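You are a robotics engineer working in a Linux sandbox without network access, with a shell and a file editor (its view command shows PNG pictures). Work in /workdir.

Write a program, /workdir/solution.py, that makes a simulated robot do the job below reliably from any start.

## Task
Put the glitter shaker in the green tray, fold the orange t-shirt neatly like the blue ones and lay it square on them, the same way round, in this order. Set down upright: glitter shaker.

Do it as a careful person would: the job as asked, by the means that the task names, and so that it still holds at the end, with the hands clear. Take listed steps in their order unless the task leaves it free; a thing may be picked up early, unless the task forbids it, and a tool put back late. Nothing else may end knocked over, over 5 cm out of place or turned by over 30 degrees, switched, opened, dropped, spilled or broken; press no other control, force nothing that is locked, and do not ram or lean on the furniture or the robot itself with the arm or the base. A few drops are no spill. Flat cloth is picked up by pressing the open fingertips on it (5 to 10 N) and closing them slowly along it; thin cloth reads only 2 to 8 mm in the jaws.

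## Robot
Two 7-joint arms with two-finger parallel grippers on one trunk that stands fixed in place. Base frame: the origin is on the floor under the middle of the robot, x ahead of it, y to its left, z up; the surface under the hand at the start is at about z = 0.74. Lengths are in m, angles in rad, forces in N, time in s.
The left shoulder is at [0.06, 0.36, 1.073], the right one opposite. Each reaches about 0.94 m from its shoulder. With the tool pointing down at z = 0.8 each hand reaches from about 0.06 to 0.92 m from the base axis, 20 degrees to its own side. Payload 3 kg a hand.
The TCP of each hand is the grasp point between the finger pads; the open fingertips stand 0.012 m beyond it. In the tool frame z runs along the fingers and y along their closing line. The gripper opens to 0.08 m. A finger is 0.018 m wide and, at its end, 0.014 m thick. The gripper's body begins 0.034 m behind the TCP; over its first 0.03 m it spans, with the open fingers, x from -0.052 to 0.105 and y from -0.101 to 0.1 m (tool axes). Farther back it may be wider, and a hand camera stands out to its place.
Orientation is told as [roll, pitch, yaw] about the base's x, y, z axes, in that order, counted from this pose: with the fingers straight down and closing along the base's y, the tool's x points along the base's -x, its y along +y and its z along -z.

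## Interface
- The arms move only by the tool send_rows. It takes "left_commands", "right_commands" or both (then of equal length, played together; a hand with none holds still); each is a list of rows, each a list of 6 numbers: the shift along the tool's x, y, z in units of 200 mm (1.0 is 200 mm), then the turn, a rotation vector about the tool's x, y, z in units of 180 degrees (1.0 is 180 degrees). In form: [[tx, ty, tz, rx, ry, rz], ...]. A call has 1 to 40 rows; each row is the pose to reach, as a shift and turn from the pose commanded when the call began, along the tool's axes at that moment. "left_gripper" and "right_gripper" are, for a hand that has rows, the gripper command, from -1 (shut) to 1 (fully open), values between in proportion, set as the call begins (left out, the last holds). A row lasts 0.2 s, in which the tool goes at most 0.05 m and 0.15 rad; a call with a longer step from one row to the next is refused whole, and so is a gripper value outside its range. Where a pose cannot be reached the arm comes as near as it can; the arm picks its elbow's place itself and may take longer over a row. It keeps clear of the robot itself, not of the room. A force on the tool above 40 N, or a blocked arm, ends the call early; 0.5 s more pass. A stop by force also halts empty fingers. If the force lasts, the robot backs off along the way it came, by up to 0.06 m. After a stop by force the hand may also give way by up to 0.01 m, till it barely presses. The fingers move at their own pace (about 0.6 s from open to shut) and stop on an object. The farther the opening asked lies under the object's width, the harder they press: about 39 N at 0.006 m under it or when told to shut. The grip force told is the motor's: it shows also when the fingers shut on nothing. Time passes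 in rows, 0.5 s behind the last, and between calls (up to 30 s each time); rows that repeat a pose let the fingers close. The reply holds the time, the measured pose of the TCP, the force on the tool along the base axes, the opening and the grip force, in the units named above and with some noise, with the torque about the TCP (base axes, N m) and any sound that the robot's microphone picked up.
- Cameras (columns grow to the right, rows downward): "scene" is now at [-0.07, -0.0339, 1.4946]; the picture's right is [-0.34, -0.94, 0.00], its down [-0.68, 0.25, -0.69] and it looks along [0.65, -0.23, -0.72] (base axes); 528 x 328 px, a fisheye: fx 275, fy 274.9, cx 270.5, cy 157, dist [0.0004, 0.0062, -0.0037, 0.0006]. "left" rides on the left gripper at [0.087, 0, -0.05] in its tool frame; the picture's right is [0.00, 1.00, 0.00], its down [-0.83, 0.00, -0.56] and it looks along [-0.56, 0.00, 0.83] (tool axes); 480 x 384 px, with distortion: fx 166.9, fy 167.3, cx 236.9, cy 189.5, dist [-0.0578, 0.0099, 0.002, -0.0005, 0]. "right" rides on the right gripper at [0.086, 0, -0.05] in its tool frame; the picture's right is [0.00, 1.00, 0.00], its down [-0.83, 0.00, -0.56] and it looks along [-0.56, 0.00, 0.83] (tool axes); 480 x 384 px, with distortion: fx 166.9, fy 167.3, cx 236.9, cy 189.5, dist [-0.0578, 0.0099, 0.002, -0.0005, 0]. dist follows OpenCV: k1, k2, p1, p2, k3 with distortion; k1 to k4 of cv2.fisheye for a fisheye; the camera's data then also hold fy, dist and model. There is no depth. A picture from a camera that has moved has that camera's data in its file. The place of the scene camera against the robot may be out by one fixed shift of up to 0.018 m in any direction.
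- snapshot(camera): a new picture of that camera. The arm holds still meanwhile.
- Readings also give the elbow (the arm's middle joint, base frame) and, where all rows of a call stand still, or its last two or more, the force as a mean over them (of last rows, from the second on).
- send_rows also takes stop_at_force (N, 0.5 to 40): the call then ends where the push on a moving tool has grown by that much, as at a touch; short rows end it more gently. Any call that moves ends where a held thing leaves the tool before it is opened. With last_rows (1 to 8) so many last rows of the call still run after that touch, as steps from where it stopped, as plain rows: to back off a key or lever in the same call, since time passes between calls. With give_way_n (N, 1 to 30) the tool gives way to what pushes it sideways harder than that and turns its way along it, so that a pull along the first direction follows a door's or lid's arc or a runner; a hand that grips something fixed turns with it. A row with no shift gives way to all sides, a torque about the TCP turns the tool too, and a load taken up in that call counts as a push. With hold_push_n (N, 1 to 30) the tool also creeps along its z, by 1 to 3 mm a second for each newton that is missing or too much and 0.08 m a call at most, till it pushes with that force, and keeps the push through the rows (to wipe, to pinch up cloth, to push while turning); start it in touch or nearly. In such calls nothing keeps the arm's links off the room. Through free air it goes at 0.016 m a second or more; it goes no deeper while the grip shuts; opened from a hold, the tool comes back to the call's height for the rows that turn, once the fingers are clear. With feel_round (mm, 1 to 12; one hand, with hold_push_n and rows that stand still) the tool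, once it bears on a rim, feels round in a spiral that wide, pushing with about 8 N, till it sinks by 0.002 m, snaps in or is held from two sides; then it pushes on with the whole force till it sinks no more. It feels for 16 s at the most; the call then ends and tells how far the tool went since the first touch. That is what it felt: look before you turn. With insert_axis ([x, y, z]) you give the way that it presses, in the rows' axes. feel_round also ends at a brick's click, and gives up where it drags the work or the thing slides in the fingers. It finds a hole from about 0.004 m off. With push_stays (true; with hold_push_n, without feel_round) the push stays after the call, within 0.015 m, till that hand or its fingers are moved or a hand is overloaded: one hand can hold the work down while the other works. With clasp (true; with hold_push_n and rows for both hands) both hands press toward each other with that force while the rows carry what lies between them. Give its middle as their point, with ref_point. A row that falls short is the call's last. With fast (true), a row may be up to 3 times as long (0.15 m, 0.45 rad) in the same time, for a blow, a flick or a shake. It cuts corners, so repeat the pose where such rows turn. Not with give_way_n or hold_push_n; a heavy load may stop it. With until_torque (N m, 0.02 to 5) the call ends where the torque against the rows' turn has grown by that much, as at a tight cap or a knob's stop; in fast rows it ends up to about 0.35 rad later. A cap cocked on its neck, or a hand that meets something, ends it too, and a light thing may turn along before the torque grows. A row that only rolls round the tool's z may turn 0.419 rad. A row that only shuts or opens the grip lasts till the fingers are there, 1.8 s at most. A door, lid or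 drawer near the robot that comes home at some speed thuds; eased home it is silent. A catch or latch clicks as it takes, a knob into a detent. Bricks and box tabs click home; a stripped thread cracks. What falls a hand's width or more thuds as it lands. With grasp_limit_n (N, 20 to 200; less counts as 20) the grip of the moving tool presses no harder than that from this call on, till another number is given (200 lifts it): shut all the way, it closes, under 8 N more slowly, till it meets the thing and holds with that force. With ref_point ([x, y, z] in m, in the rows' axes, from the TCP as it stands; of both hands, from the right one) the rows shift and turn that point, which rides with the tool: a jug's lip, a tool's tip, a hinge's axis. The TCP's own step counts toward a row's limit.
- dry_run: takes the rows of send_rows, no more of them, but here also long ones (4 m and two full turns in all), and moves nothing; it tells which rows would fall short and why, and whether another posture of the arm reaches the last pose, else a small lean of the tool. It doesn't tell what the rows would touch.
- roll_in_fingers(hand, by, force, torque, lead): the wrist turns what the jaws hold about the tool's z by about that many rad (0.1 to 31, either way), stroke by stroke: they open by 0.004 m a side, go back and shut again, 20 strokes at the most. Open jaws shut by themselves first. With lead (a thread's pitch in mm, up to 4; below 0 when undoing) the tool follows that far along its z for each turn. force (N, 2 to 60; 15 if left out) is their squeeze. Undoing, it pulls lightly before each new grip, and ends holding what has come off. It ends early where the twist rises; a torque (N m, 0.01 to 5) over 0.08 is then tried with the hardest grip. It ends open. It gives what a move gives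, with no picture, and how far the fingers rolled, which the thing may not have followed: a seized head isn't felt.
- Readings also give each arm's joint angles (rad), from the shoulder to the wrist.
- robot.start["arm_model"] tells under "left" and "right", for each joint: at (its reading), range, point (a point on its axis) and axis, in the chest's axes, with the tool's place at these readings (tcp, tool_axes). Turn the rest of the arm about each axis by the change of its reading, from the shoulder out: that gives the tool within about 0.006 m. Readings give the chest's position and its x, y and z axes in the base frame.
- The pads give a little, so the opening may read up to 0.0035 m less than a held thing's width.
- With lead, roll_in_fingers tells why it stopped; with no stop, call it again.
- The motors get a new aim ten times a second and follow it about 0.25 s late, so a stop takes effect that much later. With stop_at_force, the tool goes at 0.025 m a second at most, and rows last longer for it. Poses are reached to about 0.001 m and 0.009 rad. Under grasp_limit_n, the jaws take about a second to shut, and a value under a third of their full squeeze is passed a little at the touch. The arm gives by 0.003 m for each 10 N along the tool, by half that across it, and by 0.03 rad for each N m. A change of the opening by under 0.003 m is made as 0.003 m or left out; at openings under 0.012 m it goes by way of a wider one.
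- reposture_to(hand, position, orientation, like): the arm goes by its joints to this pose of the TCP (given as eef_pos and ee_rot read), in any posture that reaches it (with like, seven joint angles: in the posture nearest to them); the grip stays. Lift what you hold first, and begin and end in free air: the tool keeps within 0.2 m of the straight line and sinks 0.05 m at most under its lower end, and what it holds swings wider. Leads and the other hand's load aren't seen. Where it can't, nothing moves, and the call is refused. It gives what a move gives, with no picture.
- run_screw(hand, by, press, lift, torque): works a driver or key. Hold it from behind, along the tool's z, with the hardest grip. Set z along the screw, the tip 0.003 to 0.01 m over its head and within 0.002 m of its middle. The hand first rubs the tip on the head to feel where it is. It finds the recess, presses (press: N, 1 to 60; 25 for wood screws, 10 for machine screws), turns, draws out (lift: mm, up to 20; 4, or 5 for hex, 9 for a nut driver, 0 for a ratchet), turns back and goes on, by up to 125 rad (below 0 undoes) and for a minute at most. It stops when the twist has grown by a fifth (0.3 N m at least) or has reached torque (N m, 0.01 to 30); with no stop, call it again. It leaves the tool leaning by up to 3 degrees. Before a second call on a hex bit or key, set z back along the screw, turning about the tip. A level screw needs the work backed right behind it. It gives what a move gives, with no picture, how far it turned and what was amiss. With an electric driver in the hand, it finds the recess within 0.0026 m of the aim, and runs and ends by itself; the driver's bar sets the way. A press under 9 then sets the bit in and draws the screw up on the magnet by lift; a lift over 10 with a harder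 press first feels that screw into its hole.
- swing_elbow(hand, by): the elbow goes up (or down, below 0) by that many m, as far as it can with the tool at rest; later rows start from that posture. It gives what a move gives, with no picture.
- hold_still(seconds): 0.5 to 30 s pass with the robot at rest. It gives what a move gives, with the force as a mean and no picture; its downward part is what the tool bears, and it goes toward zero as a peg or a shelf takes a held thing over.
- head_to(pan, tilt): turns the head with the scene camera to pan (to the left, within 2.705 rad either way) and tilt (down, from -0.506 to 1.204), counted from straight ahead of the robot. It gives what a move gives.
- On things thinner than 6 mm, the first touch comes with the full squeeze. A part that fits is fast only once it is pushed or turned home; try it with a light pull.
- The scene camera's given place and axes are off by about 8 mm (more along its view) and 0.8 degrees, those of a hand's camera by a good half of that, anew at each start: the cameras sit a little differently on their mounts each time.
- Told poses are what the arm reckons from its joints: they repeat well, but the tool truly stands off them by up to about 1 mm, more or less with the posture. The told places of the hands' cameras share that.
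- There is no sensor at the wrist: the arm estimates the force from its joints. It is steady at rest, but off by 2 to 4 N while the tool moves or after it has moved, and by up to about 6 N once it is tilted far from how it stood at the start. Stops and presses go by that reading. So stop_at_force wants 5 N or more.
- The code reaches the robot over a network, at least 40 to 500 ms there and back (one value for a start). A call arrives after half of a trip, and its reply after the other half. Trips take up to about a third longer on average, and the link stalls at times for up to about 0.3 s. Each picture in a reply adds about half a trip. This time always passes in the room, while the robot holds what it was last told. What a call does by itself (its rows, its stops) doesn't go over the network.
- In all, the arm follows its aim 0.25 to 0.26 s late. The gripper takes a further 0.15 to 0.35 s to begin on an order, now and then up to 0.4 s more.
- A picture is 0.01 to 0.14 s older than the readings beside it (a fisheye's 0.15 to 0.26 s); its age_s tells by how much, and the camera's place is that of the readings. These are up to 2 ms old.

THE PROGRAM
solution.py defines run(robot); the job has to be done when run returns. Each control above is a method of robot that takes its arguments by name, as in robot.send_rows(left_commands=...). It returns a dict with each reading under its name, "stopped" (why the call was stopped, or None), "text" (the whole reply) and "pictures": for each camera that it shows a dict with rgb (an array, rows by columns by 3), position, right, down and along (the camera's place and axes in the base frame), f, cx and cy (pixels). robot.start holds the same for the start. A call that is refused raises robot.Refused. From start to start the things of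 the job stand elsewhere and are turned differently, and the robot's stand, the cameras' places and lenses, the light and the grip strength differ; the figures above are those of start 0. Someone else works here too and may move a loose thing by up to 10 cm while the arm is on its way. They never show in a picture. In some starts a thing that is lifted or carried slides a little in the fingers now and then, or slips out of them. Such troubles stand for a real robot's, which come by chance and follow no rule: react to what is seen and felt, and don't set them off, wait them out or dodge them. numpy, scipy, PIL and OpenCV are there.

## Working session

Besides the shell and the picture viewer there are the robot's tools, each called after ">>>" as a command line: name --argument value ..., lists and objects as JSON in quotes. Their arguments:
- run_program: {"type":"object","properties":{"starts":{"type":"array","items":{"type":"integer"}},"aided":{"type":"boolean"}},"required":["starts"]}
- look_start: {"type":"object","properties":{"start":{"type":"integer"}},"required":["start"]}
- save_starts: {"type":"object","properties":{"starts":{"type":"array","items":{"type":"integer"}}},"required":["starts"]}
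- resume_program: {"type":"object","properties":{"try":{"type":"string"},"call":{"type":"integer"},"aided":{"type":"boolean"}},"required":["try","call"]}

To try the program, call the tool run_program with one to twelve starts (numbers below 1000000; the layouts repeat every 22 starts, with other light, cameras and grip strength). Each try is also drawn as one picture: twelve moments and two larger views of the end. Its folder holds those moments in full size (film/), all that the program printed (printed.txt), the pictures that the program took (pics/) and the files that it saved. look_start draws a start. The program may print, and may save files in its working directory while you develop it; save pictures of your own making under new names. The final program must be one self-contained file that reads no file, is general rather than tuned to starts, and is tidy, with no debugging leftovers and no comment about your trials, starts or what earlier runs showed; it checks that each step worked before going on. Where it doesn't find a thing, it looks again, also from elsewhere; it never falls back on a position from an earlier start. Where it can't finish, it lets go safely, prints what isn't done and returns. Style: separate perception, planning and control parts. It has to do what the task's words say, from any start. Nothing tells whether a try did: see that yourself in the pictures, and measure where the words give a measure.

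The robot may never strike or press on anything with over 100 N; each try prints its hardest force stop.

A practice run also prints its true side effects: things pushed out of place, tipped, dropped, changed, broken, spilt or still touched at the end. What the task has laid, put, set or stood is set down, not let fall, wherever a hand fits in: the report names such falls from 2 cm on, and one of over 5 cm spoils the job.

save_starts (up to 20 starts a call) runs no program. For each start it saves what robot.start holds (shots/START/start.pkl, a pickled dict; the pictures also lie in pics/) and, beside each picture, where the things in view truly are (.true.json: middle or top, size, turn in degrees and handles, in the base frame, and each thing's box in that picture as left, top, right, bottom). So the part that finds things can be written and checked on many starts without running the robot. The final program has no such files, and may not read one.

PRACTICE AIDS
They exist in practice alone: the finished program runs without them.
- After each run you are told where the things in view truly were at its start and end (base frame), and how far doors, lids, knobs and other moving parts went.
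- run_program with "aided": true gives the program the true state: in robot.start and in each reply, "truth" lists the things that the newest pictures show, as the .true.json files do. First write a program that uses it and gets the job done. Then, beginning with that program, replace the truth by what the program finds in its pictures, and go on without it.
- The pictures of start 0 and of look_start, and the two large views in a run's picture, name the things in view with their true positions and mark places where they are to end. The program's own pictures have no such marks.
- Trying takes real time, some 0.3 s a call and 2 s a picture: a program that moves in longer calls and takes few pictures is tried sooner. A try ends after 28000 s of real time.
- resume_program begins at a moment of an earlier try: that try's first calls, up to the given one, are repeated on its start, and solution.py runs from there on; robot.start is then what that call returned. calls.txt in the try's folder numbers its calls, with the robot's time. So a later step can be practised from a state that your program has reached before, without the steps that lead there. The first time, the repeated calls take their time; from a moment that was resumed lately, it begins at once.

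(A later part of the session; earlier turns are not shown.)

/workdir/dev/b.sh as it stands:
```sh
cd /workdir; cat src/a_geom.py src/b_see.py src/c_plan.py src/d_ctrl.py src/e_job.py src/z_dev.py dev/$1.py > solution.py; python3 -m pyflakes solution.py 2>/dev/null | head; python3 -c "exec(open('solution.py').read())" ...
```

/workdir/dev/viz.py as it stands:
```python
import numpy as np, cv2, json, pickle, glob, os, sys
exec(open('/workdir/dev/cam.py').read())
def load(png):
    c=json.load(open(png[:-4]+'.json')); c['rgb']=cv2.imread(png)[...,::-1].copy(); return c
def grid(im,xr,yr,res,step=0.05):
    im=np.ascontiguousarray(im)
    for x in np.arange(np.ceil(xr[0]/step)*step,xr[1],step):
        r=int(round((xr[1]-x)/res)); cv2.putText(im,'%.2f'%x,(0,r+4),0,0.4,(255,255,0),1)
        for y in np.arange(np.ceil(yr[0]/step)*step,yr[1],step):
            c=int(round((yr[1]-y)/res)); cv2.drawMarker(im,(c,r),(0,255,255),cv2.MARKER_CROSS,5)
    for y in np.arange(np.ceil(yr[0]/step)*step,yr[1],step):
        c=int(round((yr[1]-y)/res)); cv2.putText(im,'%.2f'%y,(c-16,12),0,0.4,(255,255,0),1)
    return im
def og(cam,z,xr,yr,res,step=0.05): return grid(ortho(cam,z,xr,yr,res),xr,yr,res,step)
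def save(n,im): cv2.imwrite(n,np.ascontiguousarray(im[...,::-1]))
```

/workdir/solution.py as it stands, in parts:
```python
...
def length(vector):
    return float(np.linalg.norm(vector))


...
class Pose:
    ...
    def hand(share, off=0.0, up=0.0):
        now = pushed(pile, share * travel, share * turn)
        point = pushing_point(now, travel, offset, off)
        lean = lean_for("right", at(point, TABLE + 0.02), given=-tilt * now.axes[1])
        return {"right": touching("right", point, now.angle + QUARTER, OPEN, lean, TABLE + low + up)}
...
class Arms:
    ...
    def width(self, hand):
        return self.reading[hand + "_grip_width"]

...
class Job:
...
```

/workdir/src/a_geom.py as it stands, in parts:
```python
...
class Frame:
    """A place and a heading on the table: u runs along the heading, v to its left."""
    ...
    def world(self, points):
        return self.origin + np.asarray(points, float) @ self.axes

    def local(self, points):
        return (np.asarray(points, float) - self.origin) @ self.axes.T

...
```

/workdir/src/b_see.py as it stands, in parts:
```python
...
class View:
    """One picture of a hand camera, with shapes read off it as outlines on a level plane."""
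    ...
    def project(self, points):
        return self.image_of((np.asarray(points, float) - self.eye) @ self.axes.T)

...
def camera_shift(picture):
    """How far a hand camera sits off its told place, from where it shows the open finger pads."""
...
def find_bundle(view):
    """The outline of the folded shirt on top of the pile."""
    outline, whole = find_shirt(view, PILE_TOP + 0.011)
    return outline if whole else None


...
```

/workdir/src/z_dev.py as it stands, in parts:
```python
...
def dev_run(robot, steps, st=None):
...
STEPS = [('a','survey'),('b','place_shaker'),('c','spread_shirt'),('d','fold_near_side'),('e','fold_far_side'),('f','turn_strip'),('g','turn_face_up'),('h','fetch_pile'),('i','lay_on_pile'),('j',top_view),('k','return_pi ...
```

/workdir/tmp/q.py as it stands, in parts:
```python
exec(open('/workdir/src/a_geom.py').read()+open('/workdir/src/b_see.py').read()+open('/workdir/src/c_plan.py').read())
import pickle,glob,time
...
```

>>> run_program --starts '[220,221,222,223,224,225,226,227,228,229,230,231]'

```text
start 220: the program ran to its end; ended at 316 s after 124 calls; force stops 0; side effects: none; picture: runs/063_start220/film.png
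truly, at the start (base frame, m): glitter shaker middle [0.706, -0.282, 0.766], turned 119.0 degrees; green tray top [0.74, 0.353, 0.744], turned -93.0 degrees; orange t-shirt middle [0.704, 0.06, 0.75], its own corners (two of the hem, then the upper outer ends) [[0.644, 0.157, 0.767], [0.622, 0.117, 0.742], [0.71, 0.245, 0.758], [0.664, -0.209, 0.741]], the middle of its top edge [0.67, -0.019, 0.772], 42% lying open; small tray middle [0.74, 0.353, 0.752], turned -93.0 degrees; folded blue t-shirt middle [0.719, -0.49, 0.771], turned -92.0 degrees; folded blue t-shirt middle [0.728, -0.501, 0.75], turned -95.0 degrees
truly, at the end (base frame, m): glitter shaker middle [0.736, 0.351, 0.77], turned 167.0 degrees; green tray top [0.74, 0.353, 0.744], turned -93.0 degrees; orange t-shirt middle [0.704, -0.495, 0.797], its own corners (two of the hem, then the upper outer ends) [[0.781, -0.484, 0.789], [0.76, -0.527, 0.788], [0.74, -0.511, 0.792], [0.768, -0.464, 0.795]], the middle of its top edge [0.831, -0.506, 0.782], 27% lying open; folded blue t-shirt middle [0.711, -0.486, 0.771], turned -96.0 degrees; folded blue t-shirt middle [0.72, -0.499, 0.75], turned -98.0 degrees; small tray middle [0.74, 0.353, 0.752], turned -93.0 degrees
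The job is done.

start 221: the program ran to its end; ended at 262 s after 114 calls; force stops 0; side effects: none; picture: runs/063_start221/film.png
truly, at the start (base frame, m): glitter shaker middle [0.626, -0.147, 0.766], turned 40.0 degrees; green tray top [0.696, 0.459, 0.744], turned -90.0 degrees; orange t-shirt middle [0.681, 0.139, 0.75], its own corners (two of the hem, then the upper outer ends) [[0.613, 0.23, 0.767], [0.594, 0.188, 0.742], [0.671, 0.324, 0.757], [0.665, -0.133, 0.741]], the middle of its top edge [0.654, 0.058, 0.772], 42% lying open; small tray middle [0.696, 0.459, 0.752], turned -90.0 degrees; folded blue t-shirt middle [0.697, -0.363, 0.771], turned -82.0 degrees; folded blue t-shirt middle [0.711, -0.364, 0.75], turned -85.0 degrees
truly, at the end (base frame, m): glitter shaker middle [0.693, 0.459, 0.77], turned 12.0 degrees; green tray top [0.696, 0.459, 0.744], turned -90.0 degrees; orange t-shirt middle [0.688, -0.36, 0.794], its own corners (two of the hem, then the upper outer ends) [[0.761, -0.303, 0.79], [0.773, -0.404, 0.788], [0.749, -0.364, 0.786], [0.749, -0.31, 0.798]], the middle of its top edge [0.819, -0.347, 0.769], 30% lying open; folded blue t-shirt middle [0.691, -0.359, 0.771], turned -86.0 degrees; folded blue t-shirt middle [0.705, -0.362, 0.75], turned -88.0 degrees; small tray middle [0.696, 0.459, 0.752], turned -90.0 degrees
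The job is done.

start 222: the program ran to its end; ended at 275 s after 121 calls; force stops 0; side effects: none; picture: runs/063_start222/film.png
truly, at the start (base frame, m): glitter shaker middle [0.601, -0.095, 0.766], turned 126.0 degrees; green tray top [0.816, 0.404, 0.744], turned -93.0 degrees; orange t-shirt middle [0.703, 0.163, 0.75], its own corners (two of the hem, then the upper outer ends) [[0.64, 0.257, 0.767], [0.619, 0.216, 0.742], [0.704, 0.347, 0.758], [0.672, -0.108, 0.741]], the middle of its top edge [0.672, 0.083, 0.772], 42% lying open; folded blue t-shirt middle [0.715, -0.383, 0.771], turned -82.0 degrees; folded blue t-shirt middle [0.728, -0.383, 0.75], turned -84.0 degrees
truly, at the end (base frame, m): glitter shaker middle [0.81, 0.403, 0.77], turned 126.0 degrees; green tray top [0.816, 0.404, 0.744], turned -93.0 degrees; orange t-shirt middle [0.709, -0.388, 0.797], its own corners (two of the hem, then the upper outer ends) [[0.787, -0.349, 0.792], [0.806, -0.425, 0.788], [0.766, -0.371, 0.796], [0.747, -0.339, 0.806]], the middle of its top edge [0.825, -0.382, 0.783], 26% lying open; folded blue t-shirt middle [0.71, -0.383, 0.771], turned -86.0 degrees; folded blue t-shirt middle [0.722, -0.386, 0.75], turned -89.0 degrees; small tray middle [0.816, 0.404, 0.752], turned -93.0 degrees
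The job is done.

start 223: the program ran to its end; ended at 315 s after 124 calls; force stops 0; side effects: none; picture: runs/063_start223/film.png
truly, at the start (base frame, m): glitter shaker middle [0.651, -0.239, 0.766], turned -115.0 degrees; green tray top [0.706, 0.353, 0.744], turned -100.0 degrees; orange t-shirt middle [0.744, 0.058, 0.75], its own corners (two of the hem, then the upper outer ends) [[0.685, 0.155, 0.767], [0.662, 0.115, 0.742], [0.752, 0.243, 0.758], [0.703, -0.211, 0.741]], the middle of its top edge [0.71, -0.021, 0.772], 42% lying open; small tray middle [0.706, 0.353, 0.752], turned -100.0 degrees; folded blue t-shirt middle [0.81, -0.46, 0.771], turned -93.0 degrees; folded blue t-shirt middle [0.819, -0.471, 0.75], turned -95.0 degrees
truly, at the end (base frame, m): glitter shaker middle [0.703, 0.353, 0.77], turned -128.0 degrees; green tray top [0.706, 0.353, 0.744], turned -100.0 degrees; orange t-shirt middle [0.798, -0.462, 0.795], its own corners (two of the hem, then the upper outer ends) [[0.891, -0.418, 0.786], [0.874, -0.522, 0.794], [0.855, -0.482, 0.787], [0.86, -0.442, 0.787]], the middle of its top edge [0.924, -0.469, 0.779], 28% lying open; small tray middle [0.706, 0.353, 0.752], turned -100.0 degrees; folded blue t-shirt middle [0.803, -0.457, 0.771], turned -94.0 degrees; folded blue t-shirt middle [0.812, -0.466, 0.75], turned -97.0 degrees
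The job is done.

start 224: the program ran to its end; ended at 278 s after 118 calls; force stops 0; side effects: none; picture: runs/063_start224/film.png
truly, at the start (base frame, m): glitter shaker middle [0.614, -0.151, 0.766], turned -164.0 degrees; green tray top [0.773, 0.347, 0.744], turned -77.0 degrees; orange t-shirt middle [0.79, 0.103, 0.75], its own corners (two of the hem, then the upper outer ends) [[0.739, 0.204, 0.767], [0.713, 0.166, 0.742], [0.813, 0.286, 0.758], [0.728, -0.162, 0.741]], the middle of its top edge [0.75, 0.027, 0.772], 42% lying open; small tray middle [0.773, 0.347, 0.752], turned -77.0 degrees
truly, at the end (base frame, m): glitter shaker middle [0.768, 0.346, 0.77], turned -165.0 degrees; green tray top [0.773, 0.347, 0.744], turned -77.0 degrees; orange t-shirt middle [0.767, -0.45, 0.796], its own corners (two of the hem, then the upper outer ends) [[0.828, -0.385, 0.784], [0.867, -0.448, 0.786], [0.804, -0.401, 0.808], [0.779, -0.386, 0.799]], the middle of its top edge [0.878, -0.401, 0.783], 27% lying open; folded blue t-shirt middle [0.769, -0.445, 0.771], turned -64.0 degrees; folded blue t-shirt middle [0.781, -0.445, 0.75], turned -67.0 degrees; small tray middle [0.773, 0.347, 0.752], turned -77.0 degrees
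The job is done.

start 225: the program ran to its end; ended at 346 s after 125 calls; force stops 0; side effects: none; picture: runs/063_start225/film.png
truly, at the start (base frame, m): glitter shaker middle [0.62, -0.21, 0.766], turned -159.0 degrees; green tray top [0.716, 0.352, 0.744], turned -115.0 degrees; orange t-shirt middle [0.713, 0.041, 0.75], its own corners (two of the hem, then the upper outer ends) [[0.647, 0.133, 0.767], [0.627, 0.091, 0.742], [0.706, 0.226, 0.758], [0.694, -0.231, 0.741]], the middle of its top edge [0.686, -0.04, 0.772], 42% lying open; small tray middle [0.716, 0.352, 0.752], turned -115.0 degrees; folded blue t-shirt middle [0.832, -0.44, 0.771], turned -86.0 degrees
truly, at the end (base frame, m): glitter shaker middle [0.712, 0.351, 0.77], turned -173.0 degrees; green tray top [0.716, 0.352, 0.744], turned -115.0 degrees; orange t-shirt middle [0.812, -0.437, 0.797], its own corners (two of the hem, then the upper outer ends) [[0.914, -0.421, 0.79], [0.909, -0.503, 0.798], [0.862, -0.439, 0.793], [0.864, -0.429, 0.799]], the middle of its top edge [0.921, -0.429, 0.789], 25% lying open; small tray middle [0.716, 0.352, 0.752], turned -115.0 degrees; folded blue t-shirt middle [0.822, -0.436, 0.771], turned -89.0 degrees; folded blue t-shirt middle [0.831, -0.442, 0.75], turned -92.0 degrees
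The job is done.

start 226: the program ran to its end; ended at 327 s after 124 calls; force stops 0; side effects: none; picture: runs/063_start226/film.png
truly, at the start (base frame, m): glitter shaker middle [0.662, -0.22, 0.766], turned 36.0 degrees; green tray top [0.736, 0.392, 0.744], turned -91.0 degrees; orange t-shirt middle [0.785, 0.103, 0.75], its own corners (two of the hem, then the upper outer ends) [[0.719, 0.195, 0.767], [0.7, 0.154, 0.742], [0.779, 0.288, 0.758], [0.765, -0.169, 0.741]], the middle of its top edge [0.758, 0.022, 0.772], 42% lying open; small tray middle [0.736, 0.392, 0.752], turned -91.0 degrees
truly, at the end (base frame, m): glitter shaker middle [0.731, 0.392, 0.77], turned 36.0 degrees; green tray top [0.736, 0.392, 0.744], turned -91.0 degrees; orange t-shirt middle [0.716, -0.435, 0.796], its own corners (two of the hem, then the upper outer ends) [[0.798, -0.428, 0.791], [0.794, -0.475, 0.791], [0.789, -0.432, 0.805], [0.774, -0.394, 0.791]], the middle of its top edge [0.836, -0.459, 0.778], 27% lying open; folded blue t-shirt middle [0.717, -0.428, 0.771], turned -102.0 degrees; folded blue t-shirt middle [0.725, -0.442, 0.75], turned -105.0 degrees; small tray middle [0.736, 0.392, 0.752], turned -91.0 degrees
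The job is done.

start 227: the program ran to its end; ended at 287 s after 124 calls; force stops 0; side effects: none; picture: runs/063_start227/film.png
truly, at the start (base frame, m): glitter shaker middle [0.628, -0.2, 0.766], turned -127.0 degrees; green tray top [0.749, 0.37, 0.744], turned -69.0 degrees; orange t-shirt middle [0.815, 0.041, 0.75], its own corners (two of the hem, then the upper outer ends) [[0.745, 0.131, 0.767], [0.727, 0.089, 0.742], [0.802, 0.226, 0.758], [0.804, -0.231, 0.741]], the middle of its top edge [0.79, -0.041, 0.772], 42% lying open; small tray middle [0.749, 0.37, 0.752], turned -69.0 degrees; folded blue t-shirt middle [0.714, -0.446, 0.771], turned -91.0 degrees; folded blue t-shirt middle [0.724, -0.455, 0.75], turned -94.0 degrees
truly, at the end (base frame, m): glitter shaker middle [0.744, 0.368, 0.77], turned -126.0 degrees; green tray top [0.749, 0.37, 0.744], turned -69.0 degrees; orange t-shirt middle [0.704, -0.446, 0.797], its own corners (two of the hem, then the upper outer ends) [[0.79, -0.407, 0.79], [0.792, -0.504, 0.785], [0.773, -0.424, 0.804], [0.748, -0.403, 0.79]], the middle of its top edge [0.82, -0.452, 0.783], 27% lying open; folded blue t-shirt middle [0.705, -0.445, 0.771], turned -93.0 degrees; folded blue t-shirt middle [0.714, -0.456, 0.75], turned -97.0 degrees; small tray middle [0.749, 0.37, 0.752], turned -69.0 degrees
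The job is done.

start 228: the program ran to its end; ended at 295 s after 114 calls; force stops 0; side effects: none; picture: runs/063_start228/film.png
truly, at the start (base frame, m): glitter shaker middle [0.596, -0.227, 0.766], turned -88.0 degrees; green tray top [0.737, 0.363, 0.744], turned -104.0 degrees; orange t-shirt middle [0.788, 0.057, 0.75], its own corners (two of the hem, then the upper outer ends) [[0.714, 0.143, 0.767], [0.698, 0.1, 0.742], [0.766, 0.24, 0.758], [0.79, -0.216, 0.741]], the middle of its top edge [0.767, -0.026, 0.772], 42% lying open; small tray middle [0.737, 0.363, 0.752], turned -104.0 degrees; folded blue t-shirt middle [0.677, -0.481, 0.771], turned -78.0 degrees; folded blue t-shirt middle [0.691, -0.48, 0.75], turned -81.0 degrees
truly, at the end (base frame, m): glitter shaker middle [0.733, 0.361, 0.77], turned -69.0 degrees; green tray top [0.737, 0.363, 0.744], turned -104.0 degrees; orange t-shirt middle [0.671, -0.477, 0.795], its own corners (two of the hem, then the upper outer ends) [[0.758, -0.423, 0.789], [0.759, -0.505, 0.792], [0.712, -0.472, 0.786], [0.738, -0.45, 0.791]], the middle of its top edge [0.793, -0.459, 0.783], 27% lying open; folded blue t-shirt middle [0.679, -0.477, 0.771], turned -82.0 degrees; folded blue t-shirt middle [0.692, -0.475, 0.75], turned -84.0 degrees; small tray middle [0.737, 0.363, 0.752], turned -104.0 degrees
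The job is done.

start 229: the program ran to its end; ended at 289 s after 124 calls; force stops 0; side effects: none; picture: runs/063_start229/film.png
truly, at the start (base frame, m): glitter shaker middle [0.795, -0.336, 0.766], turned 140.0 degrees; green tray top [0.691, 0.269, 0.744], turned -60.0 degrees; orange t-shirt middle [0.772, -0.007, 0.75], its own corners (two of the hem, then the upper outer ends) [[0.705, 0.084, 0.767], [0.686, 0.043, 0.742], [0.764, 0.178, 0.758], [0.754, -0.279, 0.741]], the middle of its top edge [0.745, -0.088, 0.772], 42% lying open; small tray middle [0.691, 0.269, 0.752], turned -60.0 degrees; folded blue t-shirt middle [0.768, -0.55, 0.771], turned -63.0 degrees; folded blue t-shirt middle [0.781, -0.552, 0.75], turned -65.0 degrees
truly, at the end (base frame, m): glitter shaker middle [0.686, 0.274, 0.77], turned 169.0 degrees; green tray top [0.691, 0.269, 0.744], turned -60.0 degrees; orange t-shirt middle [0.761, -0.537, 0.794], its own corners (two of the hem, then the upper outer ends) [[0.825, -0.442, 0.784], [0.862, -0.552, 0.789], [0.804, -0.514, 0.788], [0.797, -0.46, 0.793]], the middle of its top edge [0.862, -0.489, 0.786], 29% lying open; folded blue t-shirt middle [0.768, -0.539, 0.771], turned -65.0 degrees; small tray middle [0.691, 0.269, 0.752], turned -60.0 degrees; folded blue t-shirt middle [0.778, -0.539, 0.75], turned -68.0 degrees
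The job is done.

start 230: the program ran to its end; ended at 323 s after 124 calls; force stops 0; side effects: none; picture: runs/063_start230/film.png
truly, at the start (base frame, m): glitter shaker middle [0.734, -0.351, 0.766], turned 2.0 degrees; green tray top [0.616, 0.283, 0.744], turned -90.0 degrees; orange t-shirt middle [0.725, -0.001, 0.75], its own corners (two of the hem, then the upper outer ends) [[0.665, 0.096, 0.767], [0.643, 0.056, 0.742], [0.732, 0.184, 0.758], [0.685, -0.27, 0.741]], the middle of its top edge [0.691, -0.08, 0.772], 42% lying open; small tray middle [0.616, 0.283, 0.752], turned -90.0 degrees
truly, at the end (base frame, m): glitter shaker middle [0.615, 0.286, 0.77], turned 28.0 degrees; green tray top [0.616, 0.283, 0.744], turned -90.0 degrees; orange t-shirt middle [0.794, -0.508, 0.795], its own corners (two of the hem, then the upper outer ends) [[0.885, -0.489, 0.788], [0.879, -0.561, 0.793], [0.85, -0.548, 0.791], [0.848, -0.455, 0.791]], the middle of its top edge [0.918, -0.503, 0.773], 27% lying open; small tray middle [0.616, 0.283, 0.752], turned -90.0 degrees; folded blue t-shirt middle [0.793, -0.506, 0.771], turned -90.0 degrees; folded blue t-shirt middle [0.802, -0.513, 0.75], turned -93.0 degrees
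The job is done.

start 231: the program ran to its end; ended at 293 s after 124 calls; force stops 0; side effects: none; picture: runs/063_start231/film.png
truly, at the start (base frame, m): glitter shaker middle [0.636, -0.3, 0.766], turned 109.0 degrees; green tray top [0.789, 0.354, 0.744], turned -108.0 degrees; orange t-shirt middle [0.71, 0.067, 0.75], its own corners (two of the hem, then the upper outer ends) [[0.64, 0.157, 0.767], [0.622, 0.115, 0.742], [0.697, 0.252, 0.758], [0.699, -0.205, 0.741]], the middle of its top edge [0.685, -0.015, 0.772], 42% lying open; small tray middle [0.789, 0.354, 0.752], turned -108.0 degrees; folded blue t-shirt middle [0.676, -0.474, 0.771], turned -82.0 degrees; folded blue t-shirt middle [0.69, -0.475, 0.75], turned -84.0 degrees
truly, at the end (base frame, m): glitter shaker middle [0.783, 0.354, 0.77], turned 108.0 degrees; green tray top [0.789, 0.354, 0.744], turned -108.0 degrees; orange t-shirt middle [0.674, -0.474, 0.796], its own corners (two of the hem, then the upper outer ends) [[0.749, -0.43, 0.789], [0.764, -0.522, 0.792], [0.739, -0.437, 0.813], [0.702, -0.399, 0.793]], the middle of its top edge [0.782, -0.46, 0.783], 28% lying open; folded blue t-shirt middle [0.678, -0.472, 0.771], turned -84.0 degrees; folded blue t-shirt middle [0.692, -0.474, 0.75], turned -87.0 degrees; small tray middle [0.789, 0.354, 0.752], turned -108.0 degrees
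The job is done.
```

```bash
cd /workdir; ls runs/063_start221 runs/063_start221/film; ls runs/063_start221/pics | tail -12; cat dev/fin.py; tail -5 runs/063_start221/calls.txt | cut -c1-200
```

```text
runs/063_start221:
calls.txt
film
film.png
pics
printed.txt
solution.py

runs/063_start221/film:
00_0s.png
01_22s.png
02_41s.png
03_56s.png
04_77s.png
05_94s.png
06_115s.png
07_139s.png
08_169s.png
09_193s.png
10_228s.png
11_262s.png
107_right.json
107_right.png
115_right.json
115_right.png
131_right.json
131_right.png
140_right.json
140_right.png
142_left.json
142_left.png
143_left.json
143_left.png
exec(open('/workdir/dev/viz.py').read())
ims=[]; run,starts,names=sys.argv[1:4]; cols=int(sys.argv[4]); res=float(sys.argv[5]) if len(sys.argv)>5 else 0.0012
for s in starts.split(','):
  P=pickle.load(open('/workdir/runs/%s_start%s/pics.pkl'%(run,s),'rb'))
  for n in names.split(','):
    N=int(0.33/res)
    if n not in P: ims.append(np.zeros((N,N,3),np.uint8)); continue
    c=P[n]; o,a=c['pile']; big=np.ascontiguousarray(ortho(c,0.79,(o[0]-0.25,o[0]+0.25),(o[1]-0.25,o[1]+0.25),res)); m=big.shape[0]/2
    im=cv2.warpAffine(big,cv2.getRotationMatrix2D((m,m),-np.degrees(a),1),big.shape[:2]); k=int(m-N/2); im=np.clip(im[k:k+N,k:k+N]*1.4,0,255).astype(np.uint8).copy()
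    h=N//2; cv2.rectangle(im,(h-int(0.1075/res),h-int(0.122/res)),(h+int(0.1075/res),h+int(0.122/res)),(0,255,255),1)
    cv2.putText(im,s+' '+n,(4,16),0,0.55,(255,255,255),2); ims.append(im)
while len(ims)%cols: ims.append(np.zeros_like(ims[0]))
save('/workdir/tmp/b.png',np.vstack([np.hstack(ims[i:i+cols]) for i in range(0,len(ims),cols)]))
110 258.5 s snapshot
111 259.6 s send_rows
112 259.6 s snapshot
113 259.7 s snapshot
114 261.5 s send_rows
```

View /workdir/runs/063_start221/film.png

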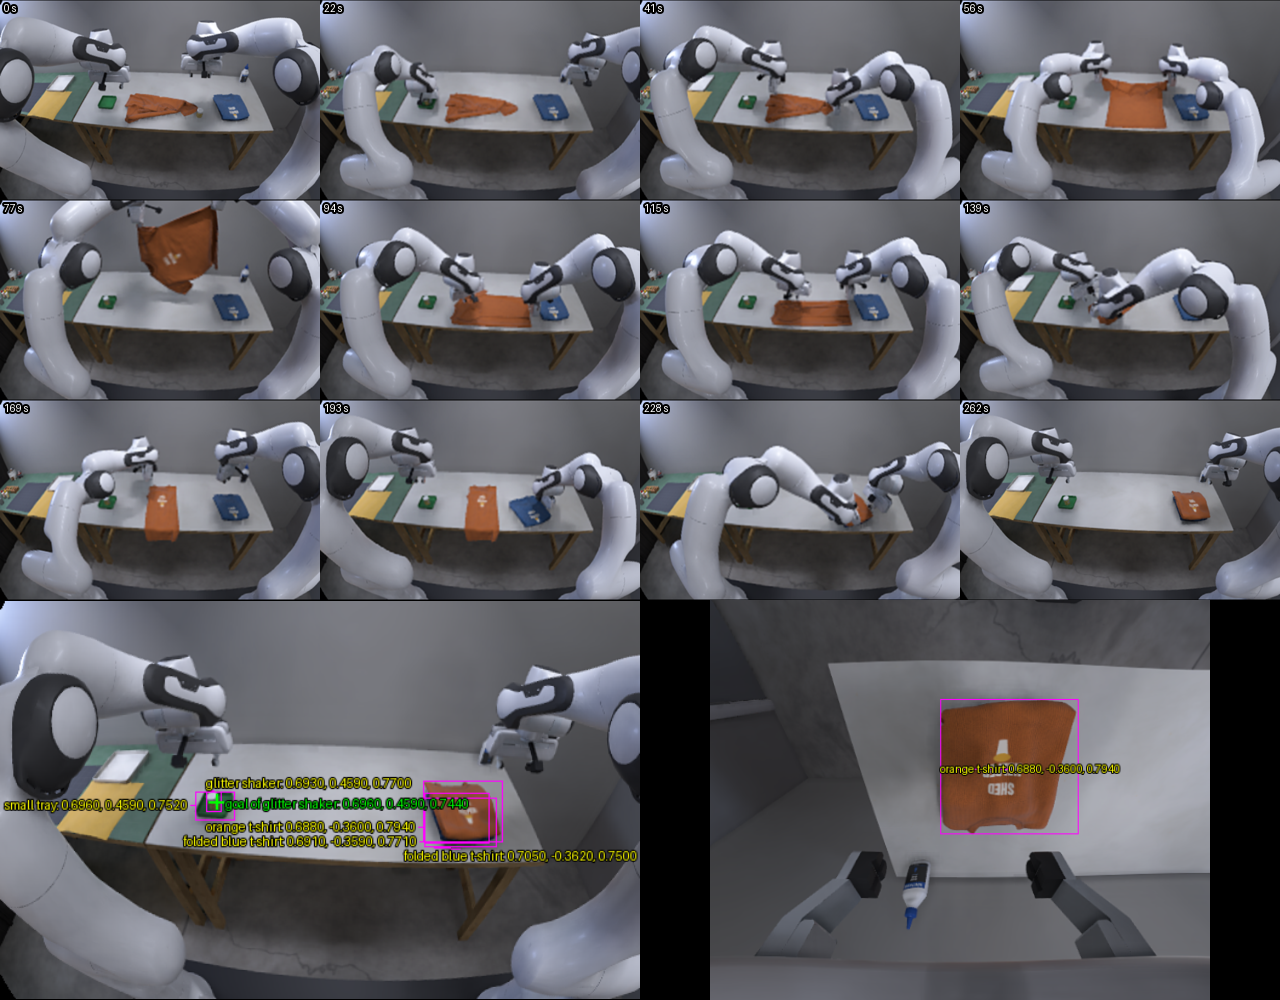

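```bash
cd /workdir; cat > dev/judge.py <<'EOF'
# judge.py RUN start:x:y:yaw ...   (true top blue shirt at the end)
exec(open('/workdir/src/a_geom.py').read()+open('/workdir/src/b_see.py').read())
import sys,glob,json
from PIL import Image
def load(f):
    d=json.load(open(f[:-4]+'.json')); d['rgb']=np.array(Image.open(f).convert('RGB')); return d
run=sys.argv[1]; ims=[]; res=0.00105; N=int(0.32/res)
for a in sys.argv[2:]:
    s,x,y,yaw=a.split(':'); P=Frame([float(x),float(y)],np.radians(float(yaw)+90))
    fs=sorted(glob.glob('/workdir/runs/%s_start%s/pics/*_right.png'%(run,s)))
    sh=[camera_shift(load(f)) for f in fs[:2]+fs[-2:]]; sh=np.median([q for q in sh if q is not None] or [np.zeros(3)],axis=0)
    v=View(load(fs[-1]),sh)
    g=(np.arange(N)-N/2)*res; U,V=np.meshgrid(-g,-g,indexing='ij'); W=P.world(np.stack([U,V],-1).reshape(-1,2))
    px=v.project(np.c_[W,np.full(len(W),0.79)]).reshape(N,N,2).astype(np.float32)
    im=cv2.remap(v.rgb,px[...,0],px[...,1],cv2.INTER_CUBIC); im=np.clip(im*(190/np.percentile(im,90)),0,255).astype(np.uint8).copy()
    h=N//2; cv2.rectangle(im,(h-int(0.1075/res),h-int(0.122/res)),(h+int(0.1075/res),h+int(0.122/res)),(0,255,255),1)
    cv2.putText(im,s,(4,16),0,0.55,(255,255,255),2); ims.append(im)
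    p=P.local(find_bundle(v))*1000
    w=lambda lo,hi:(lambda q:'%d..%d=%d'%(q.min(),q.max(),np.ptp(q)))(p[(p[:,0]>lo)&(p[:,0]<hi),1])
    print(s,'u %d..%d=%d'%(p[:,0].min(),p[:,0].max(),np.ptp(p[:,0])),'v',w(-200,200),'| fold',w(-100,-70),'mid',w(-20,20),'collar',w(60,100))
cols=4
while len(ims)%cols: ims.append(np.zeros_like(ims[0]))
Image.fromarray(np.vstack([np.hstack(ims[i:i+cols]) for i in range(0,len(ims),cols)])).save('/workdir/tmp/b.png')
EOF
python3 dev/judge.py 063 220:0.711:-0.486:-96 221:0.691:-0.359:-86 222:0.71:-0.383:-86 223:0.803:-0.457:-94 224:0.769:-0.445:-64 225:0.822:-0.436:-89 226:0.717:-0.428:-102 227:0.705:-0.445:-93 228:0.679:-0.477:-82 229:0.768:-0.539:-65 230:0.793:-0.506:-90 231:0.678:-0.472:-84
```

```text
220 u -124..122=246 v -111..96=207 | fold -97..96=193 mid -109..89=198 collar -110..86=197
221 u -129..122=251 v -113..105=219 | fold -102..99=201 mid -112..101=214 collar -110..105=216
222 u -120..124=244 v -113..93=207 | fold -100..88=188 mid -111..92=203 collar -113..93=207
223 u -123..117=241 v -112..95=207 | fold -107..95=202 mid -108..94=203 collar -112..92=205
224 u -123..118=242 v -113..93=207 | fold -100..89=189 mid -109..92=201 collar -113..93=206
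225 u -124..108=233 v -108..100=208 | fold -95..96=191 mid -100..98=199 collar -108..98=206
226 u -119..126=246 v -115..94=210 | fold -99..84=184 mid -113..91=205 collar -115..94=210
227 u -117..119=237 v -117..97=214 | fold -93..97=190 mid -113..97=210 collar -117..95=212
228 u -125..125=251 v -102..102=204 | fold -88..93=181 mid -97..98=195 collar -102..102=204
229 u -127..117=244 v -103..111=215 | fold -101..103=204 mid -103..109=212 collar -101..111=212
230 u -119..127=247 v -104..101=205 | fold -91..95=187 mid -100..97=198 collar -104..101=205
231 u -128..124=253 v -113..97=211 | fold -100..92=193 mid -113..95=209 collar -110..97=207
```

View /workdir/tmp/b.png

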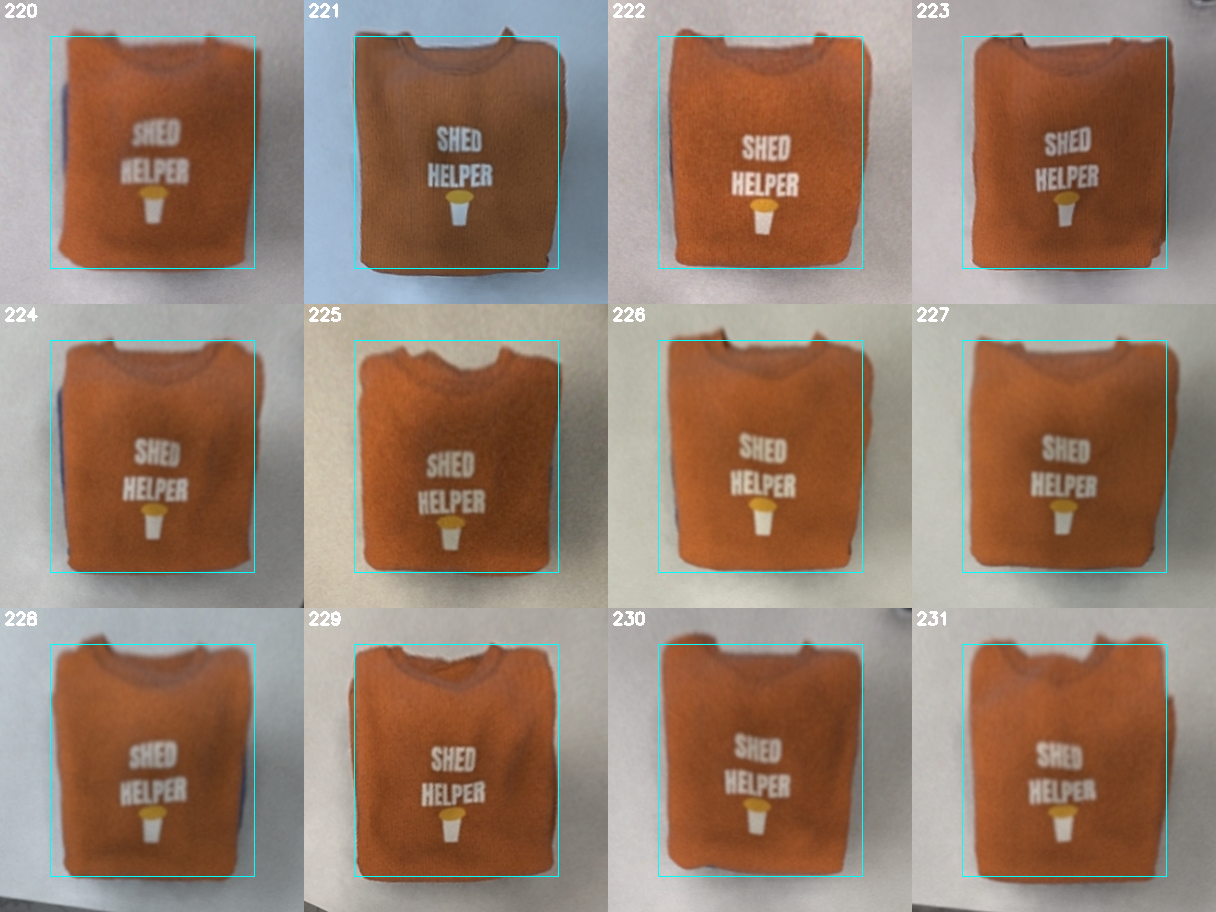

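```bash
cd /workdir; cp solution.py tmp/final_063.py; rm -rf src_063; cp -r src src_063; cat > dev/t9.py <<'EOF'
NOTES = []
_low = Job.lower_shaker
def lower(self, hand, spot, floor):
    r = _low(self, hand, spot, floor); NOTES.append('%s low %.3f w%.3f' % (hand[0], r, self.arms.width(hand))); return r
Job.lower_shaker = lower
_take = Job.take_shaker
def take(self, hand, foot, tilt):
    r = _take(self, hand, foot, tilt)
    if r is not None: NOTES.append('%s miss %.3f' % (hand[0], length(r - foot)))
    return r
Job.take_shaker = take
def run(robot):
    dev_run(robot, STEPS[:2]); print(*NOTES, sep='; ')
EOF
bash dev/b.sh t9
```

```text
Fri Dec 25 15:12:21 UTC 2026
```

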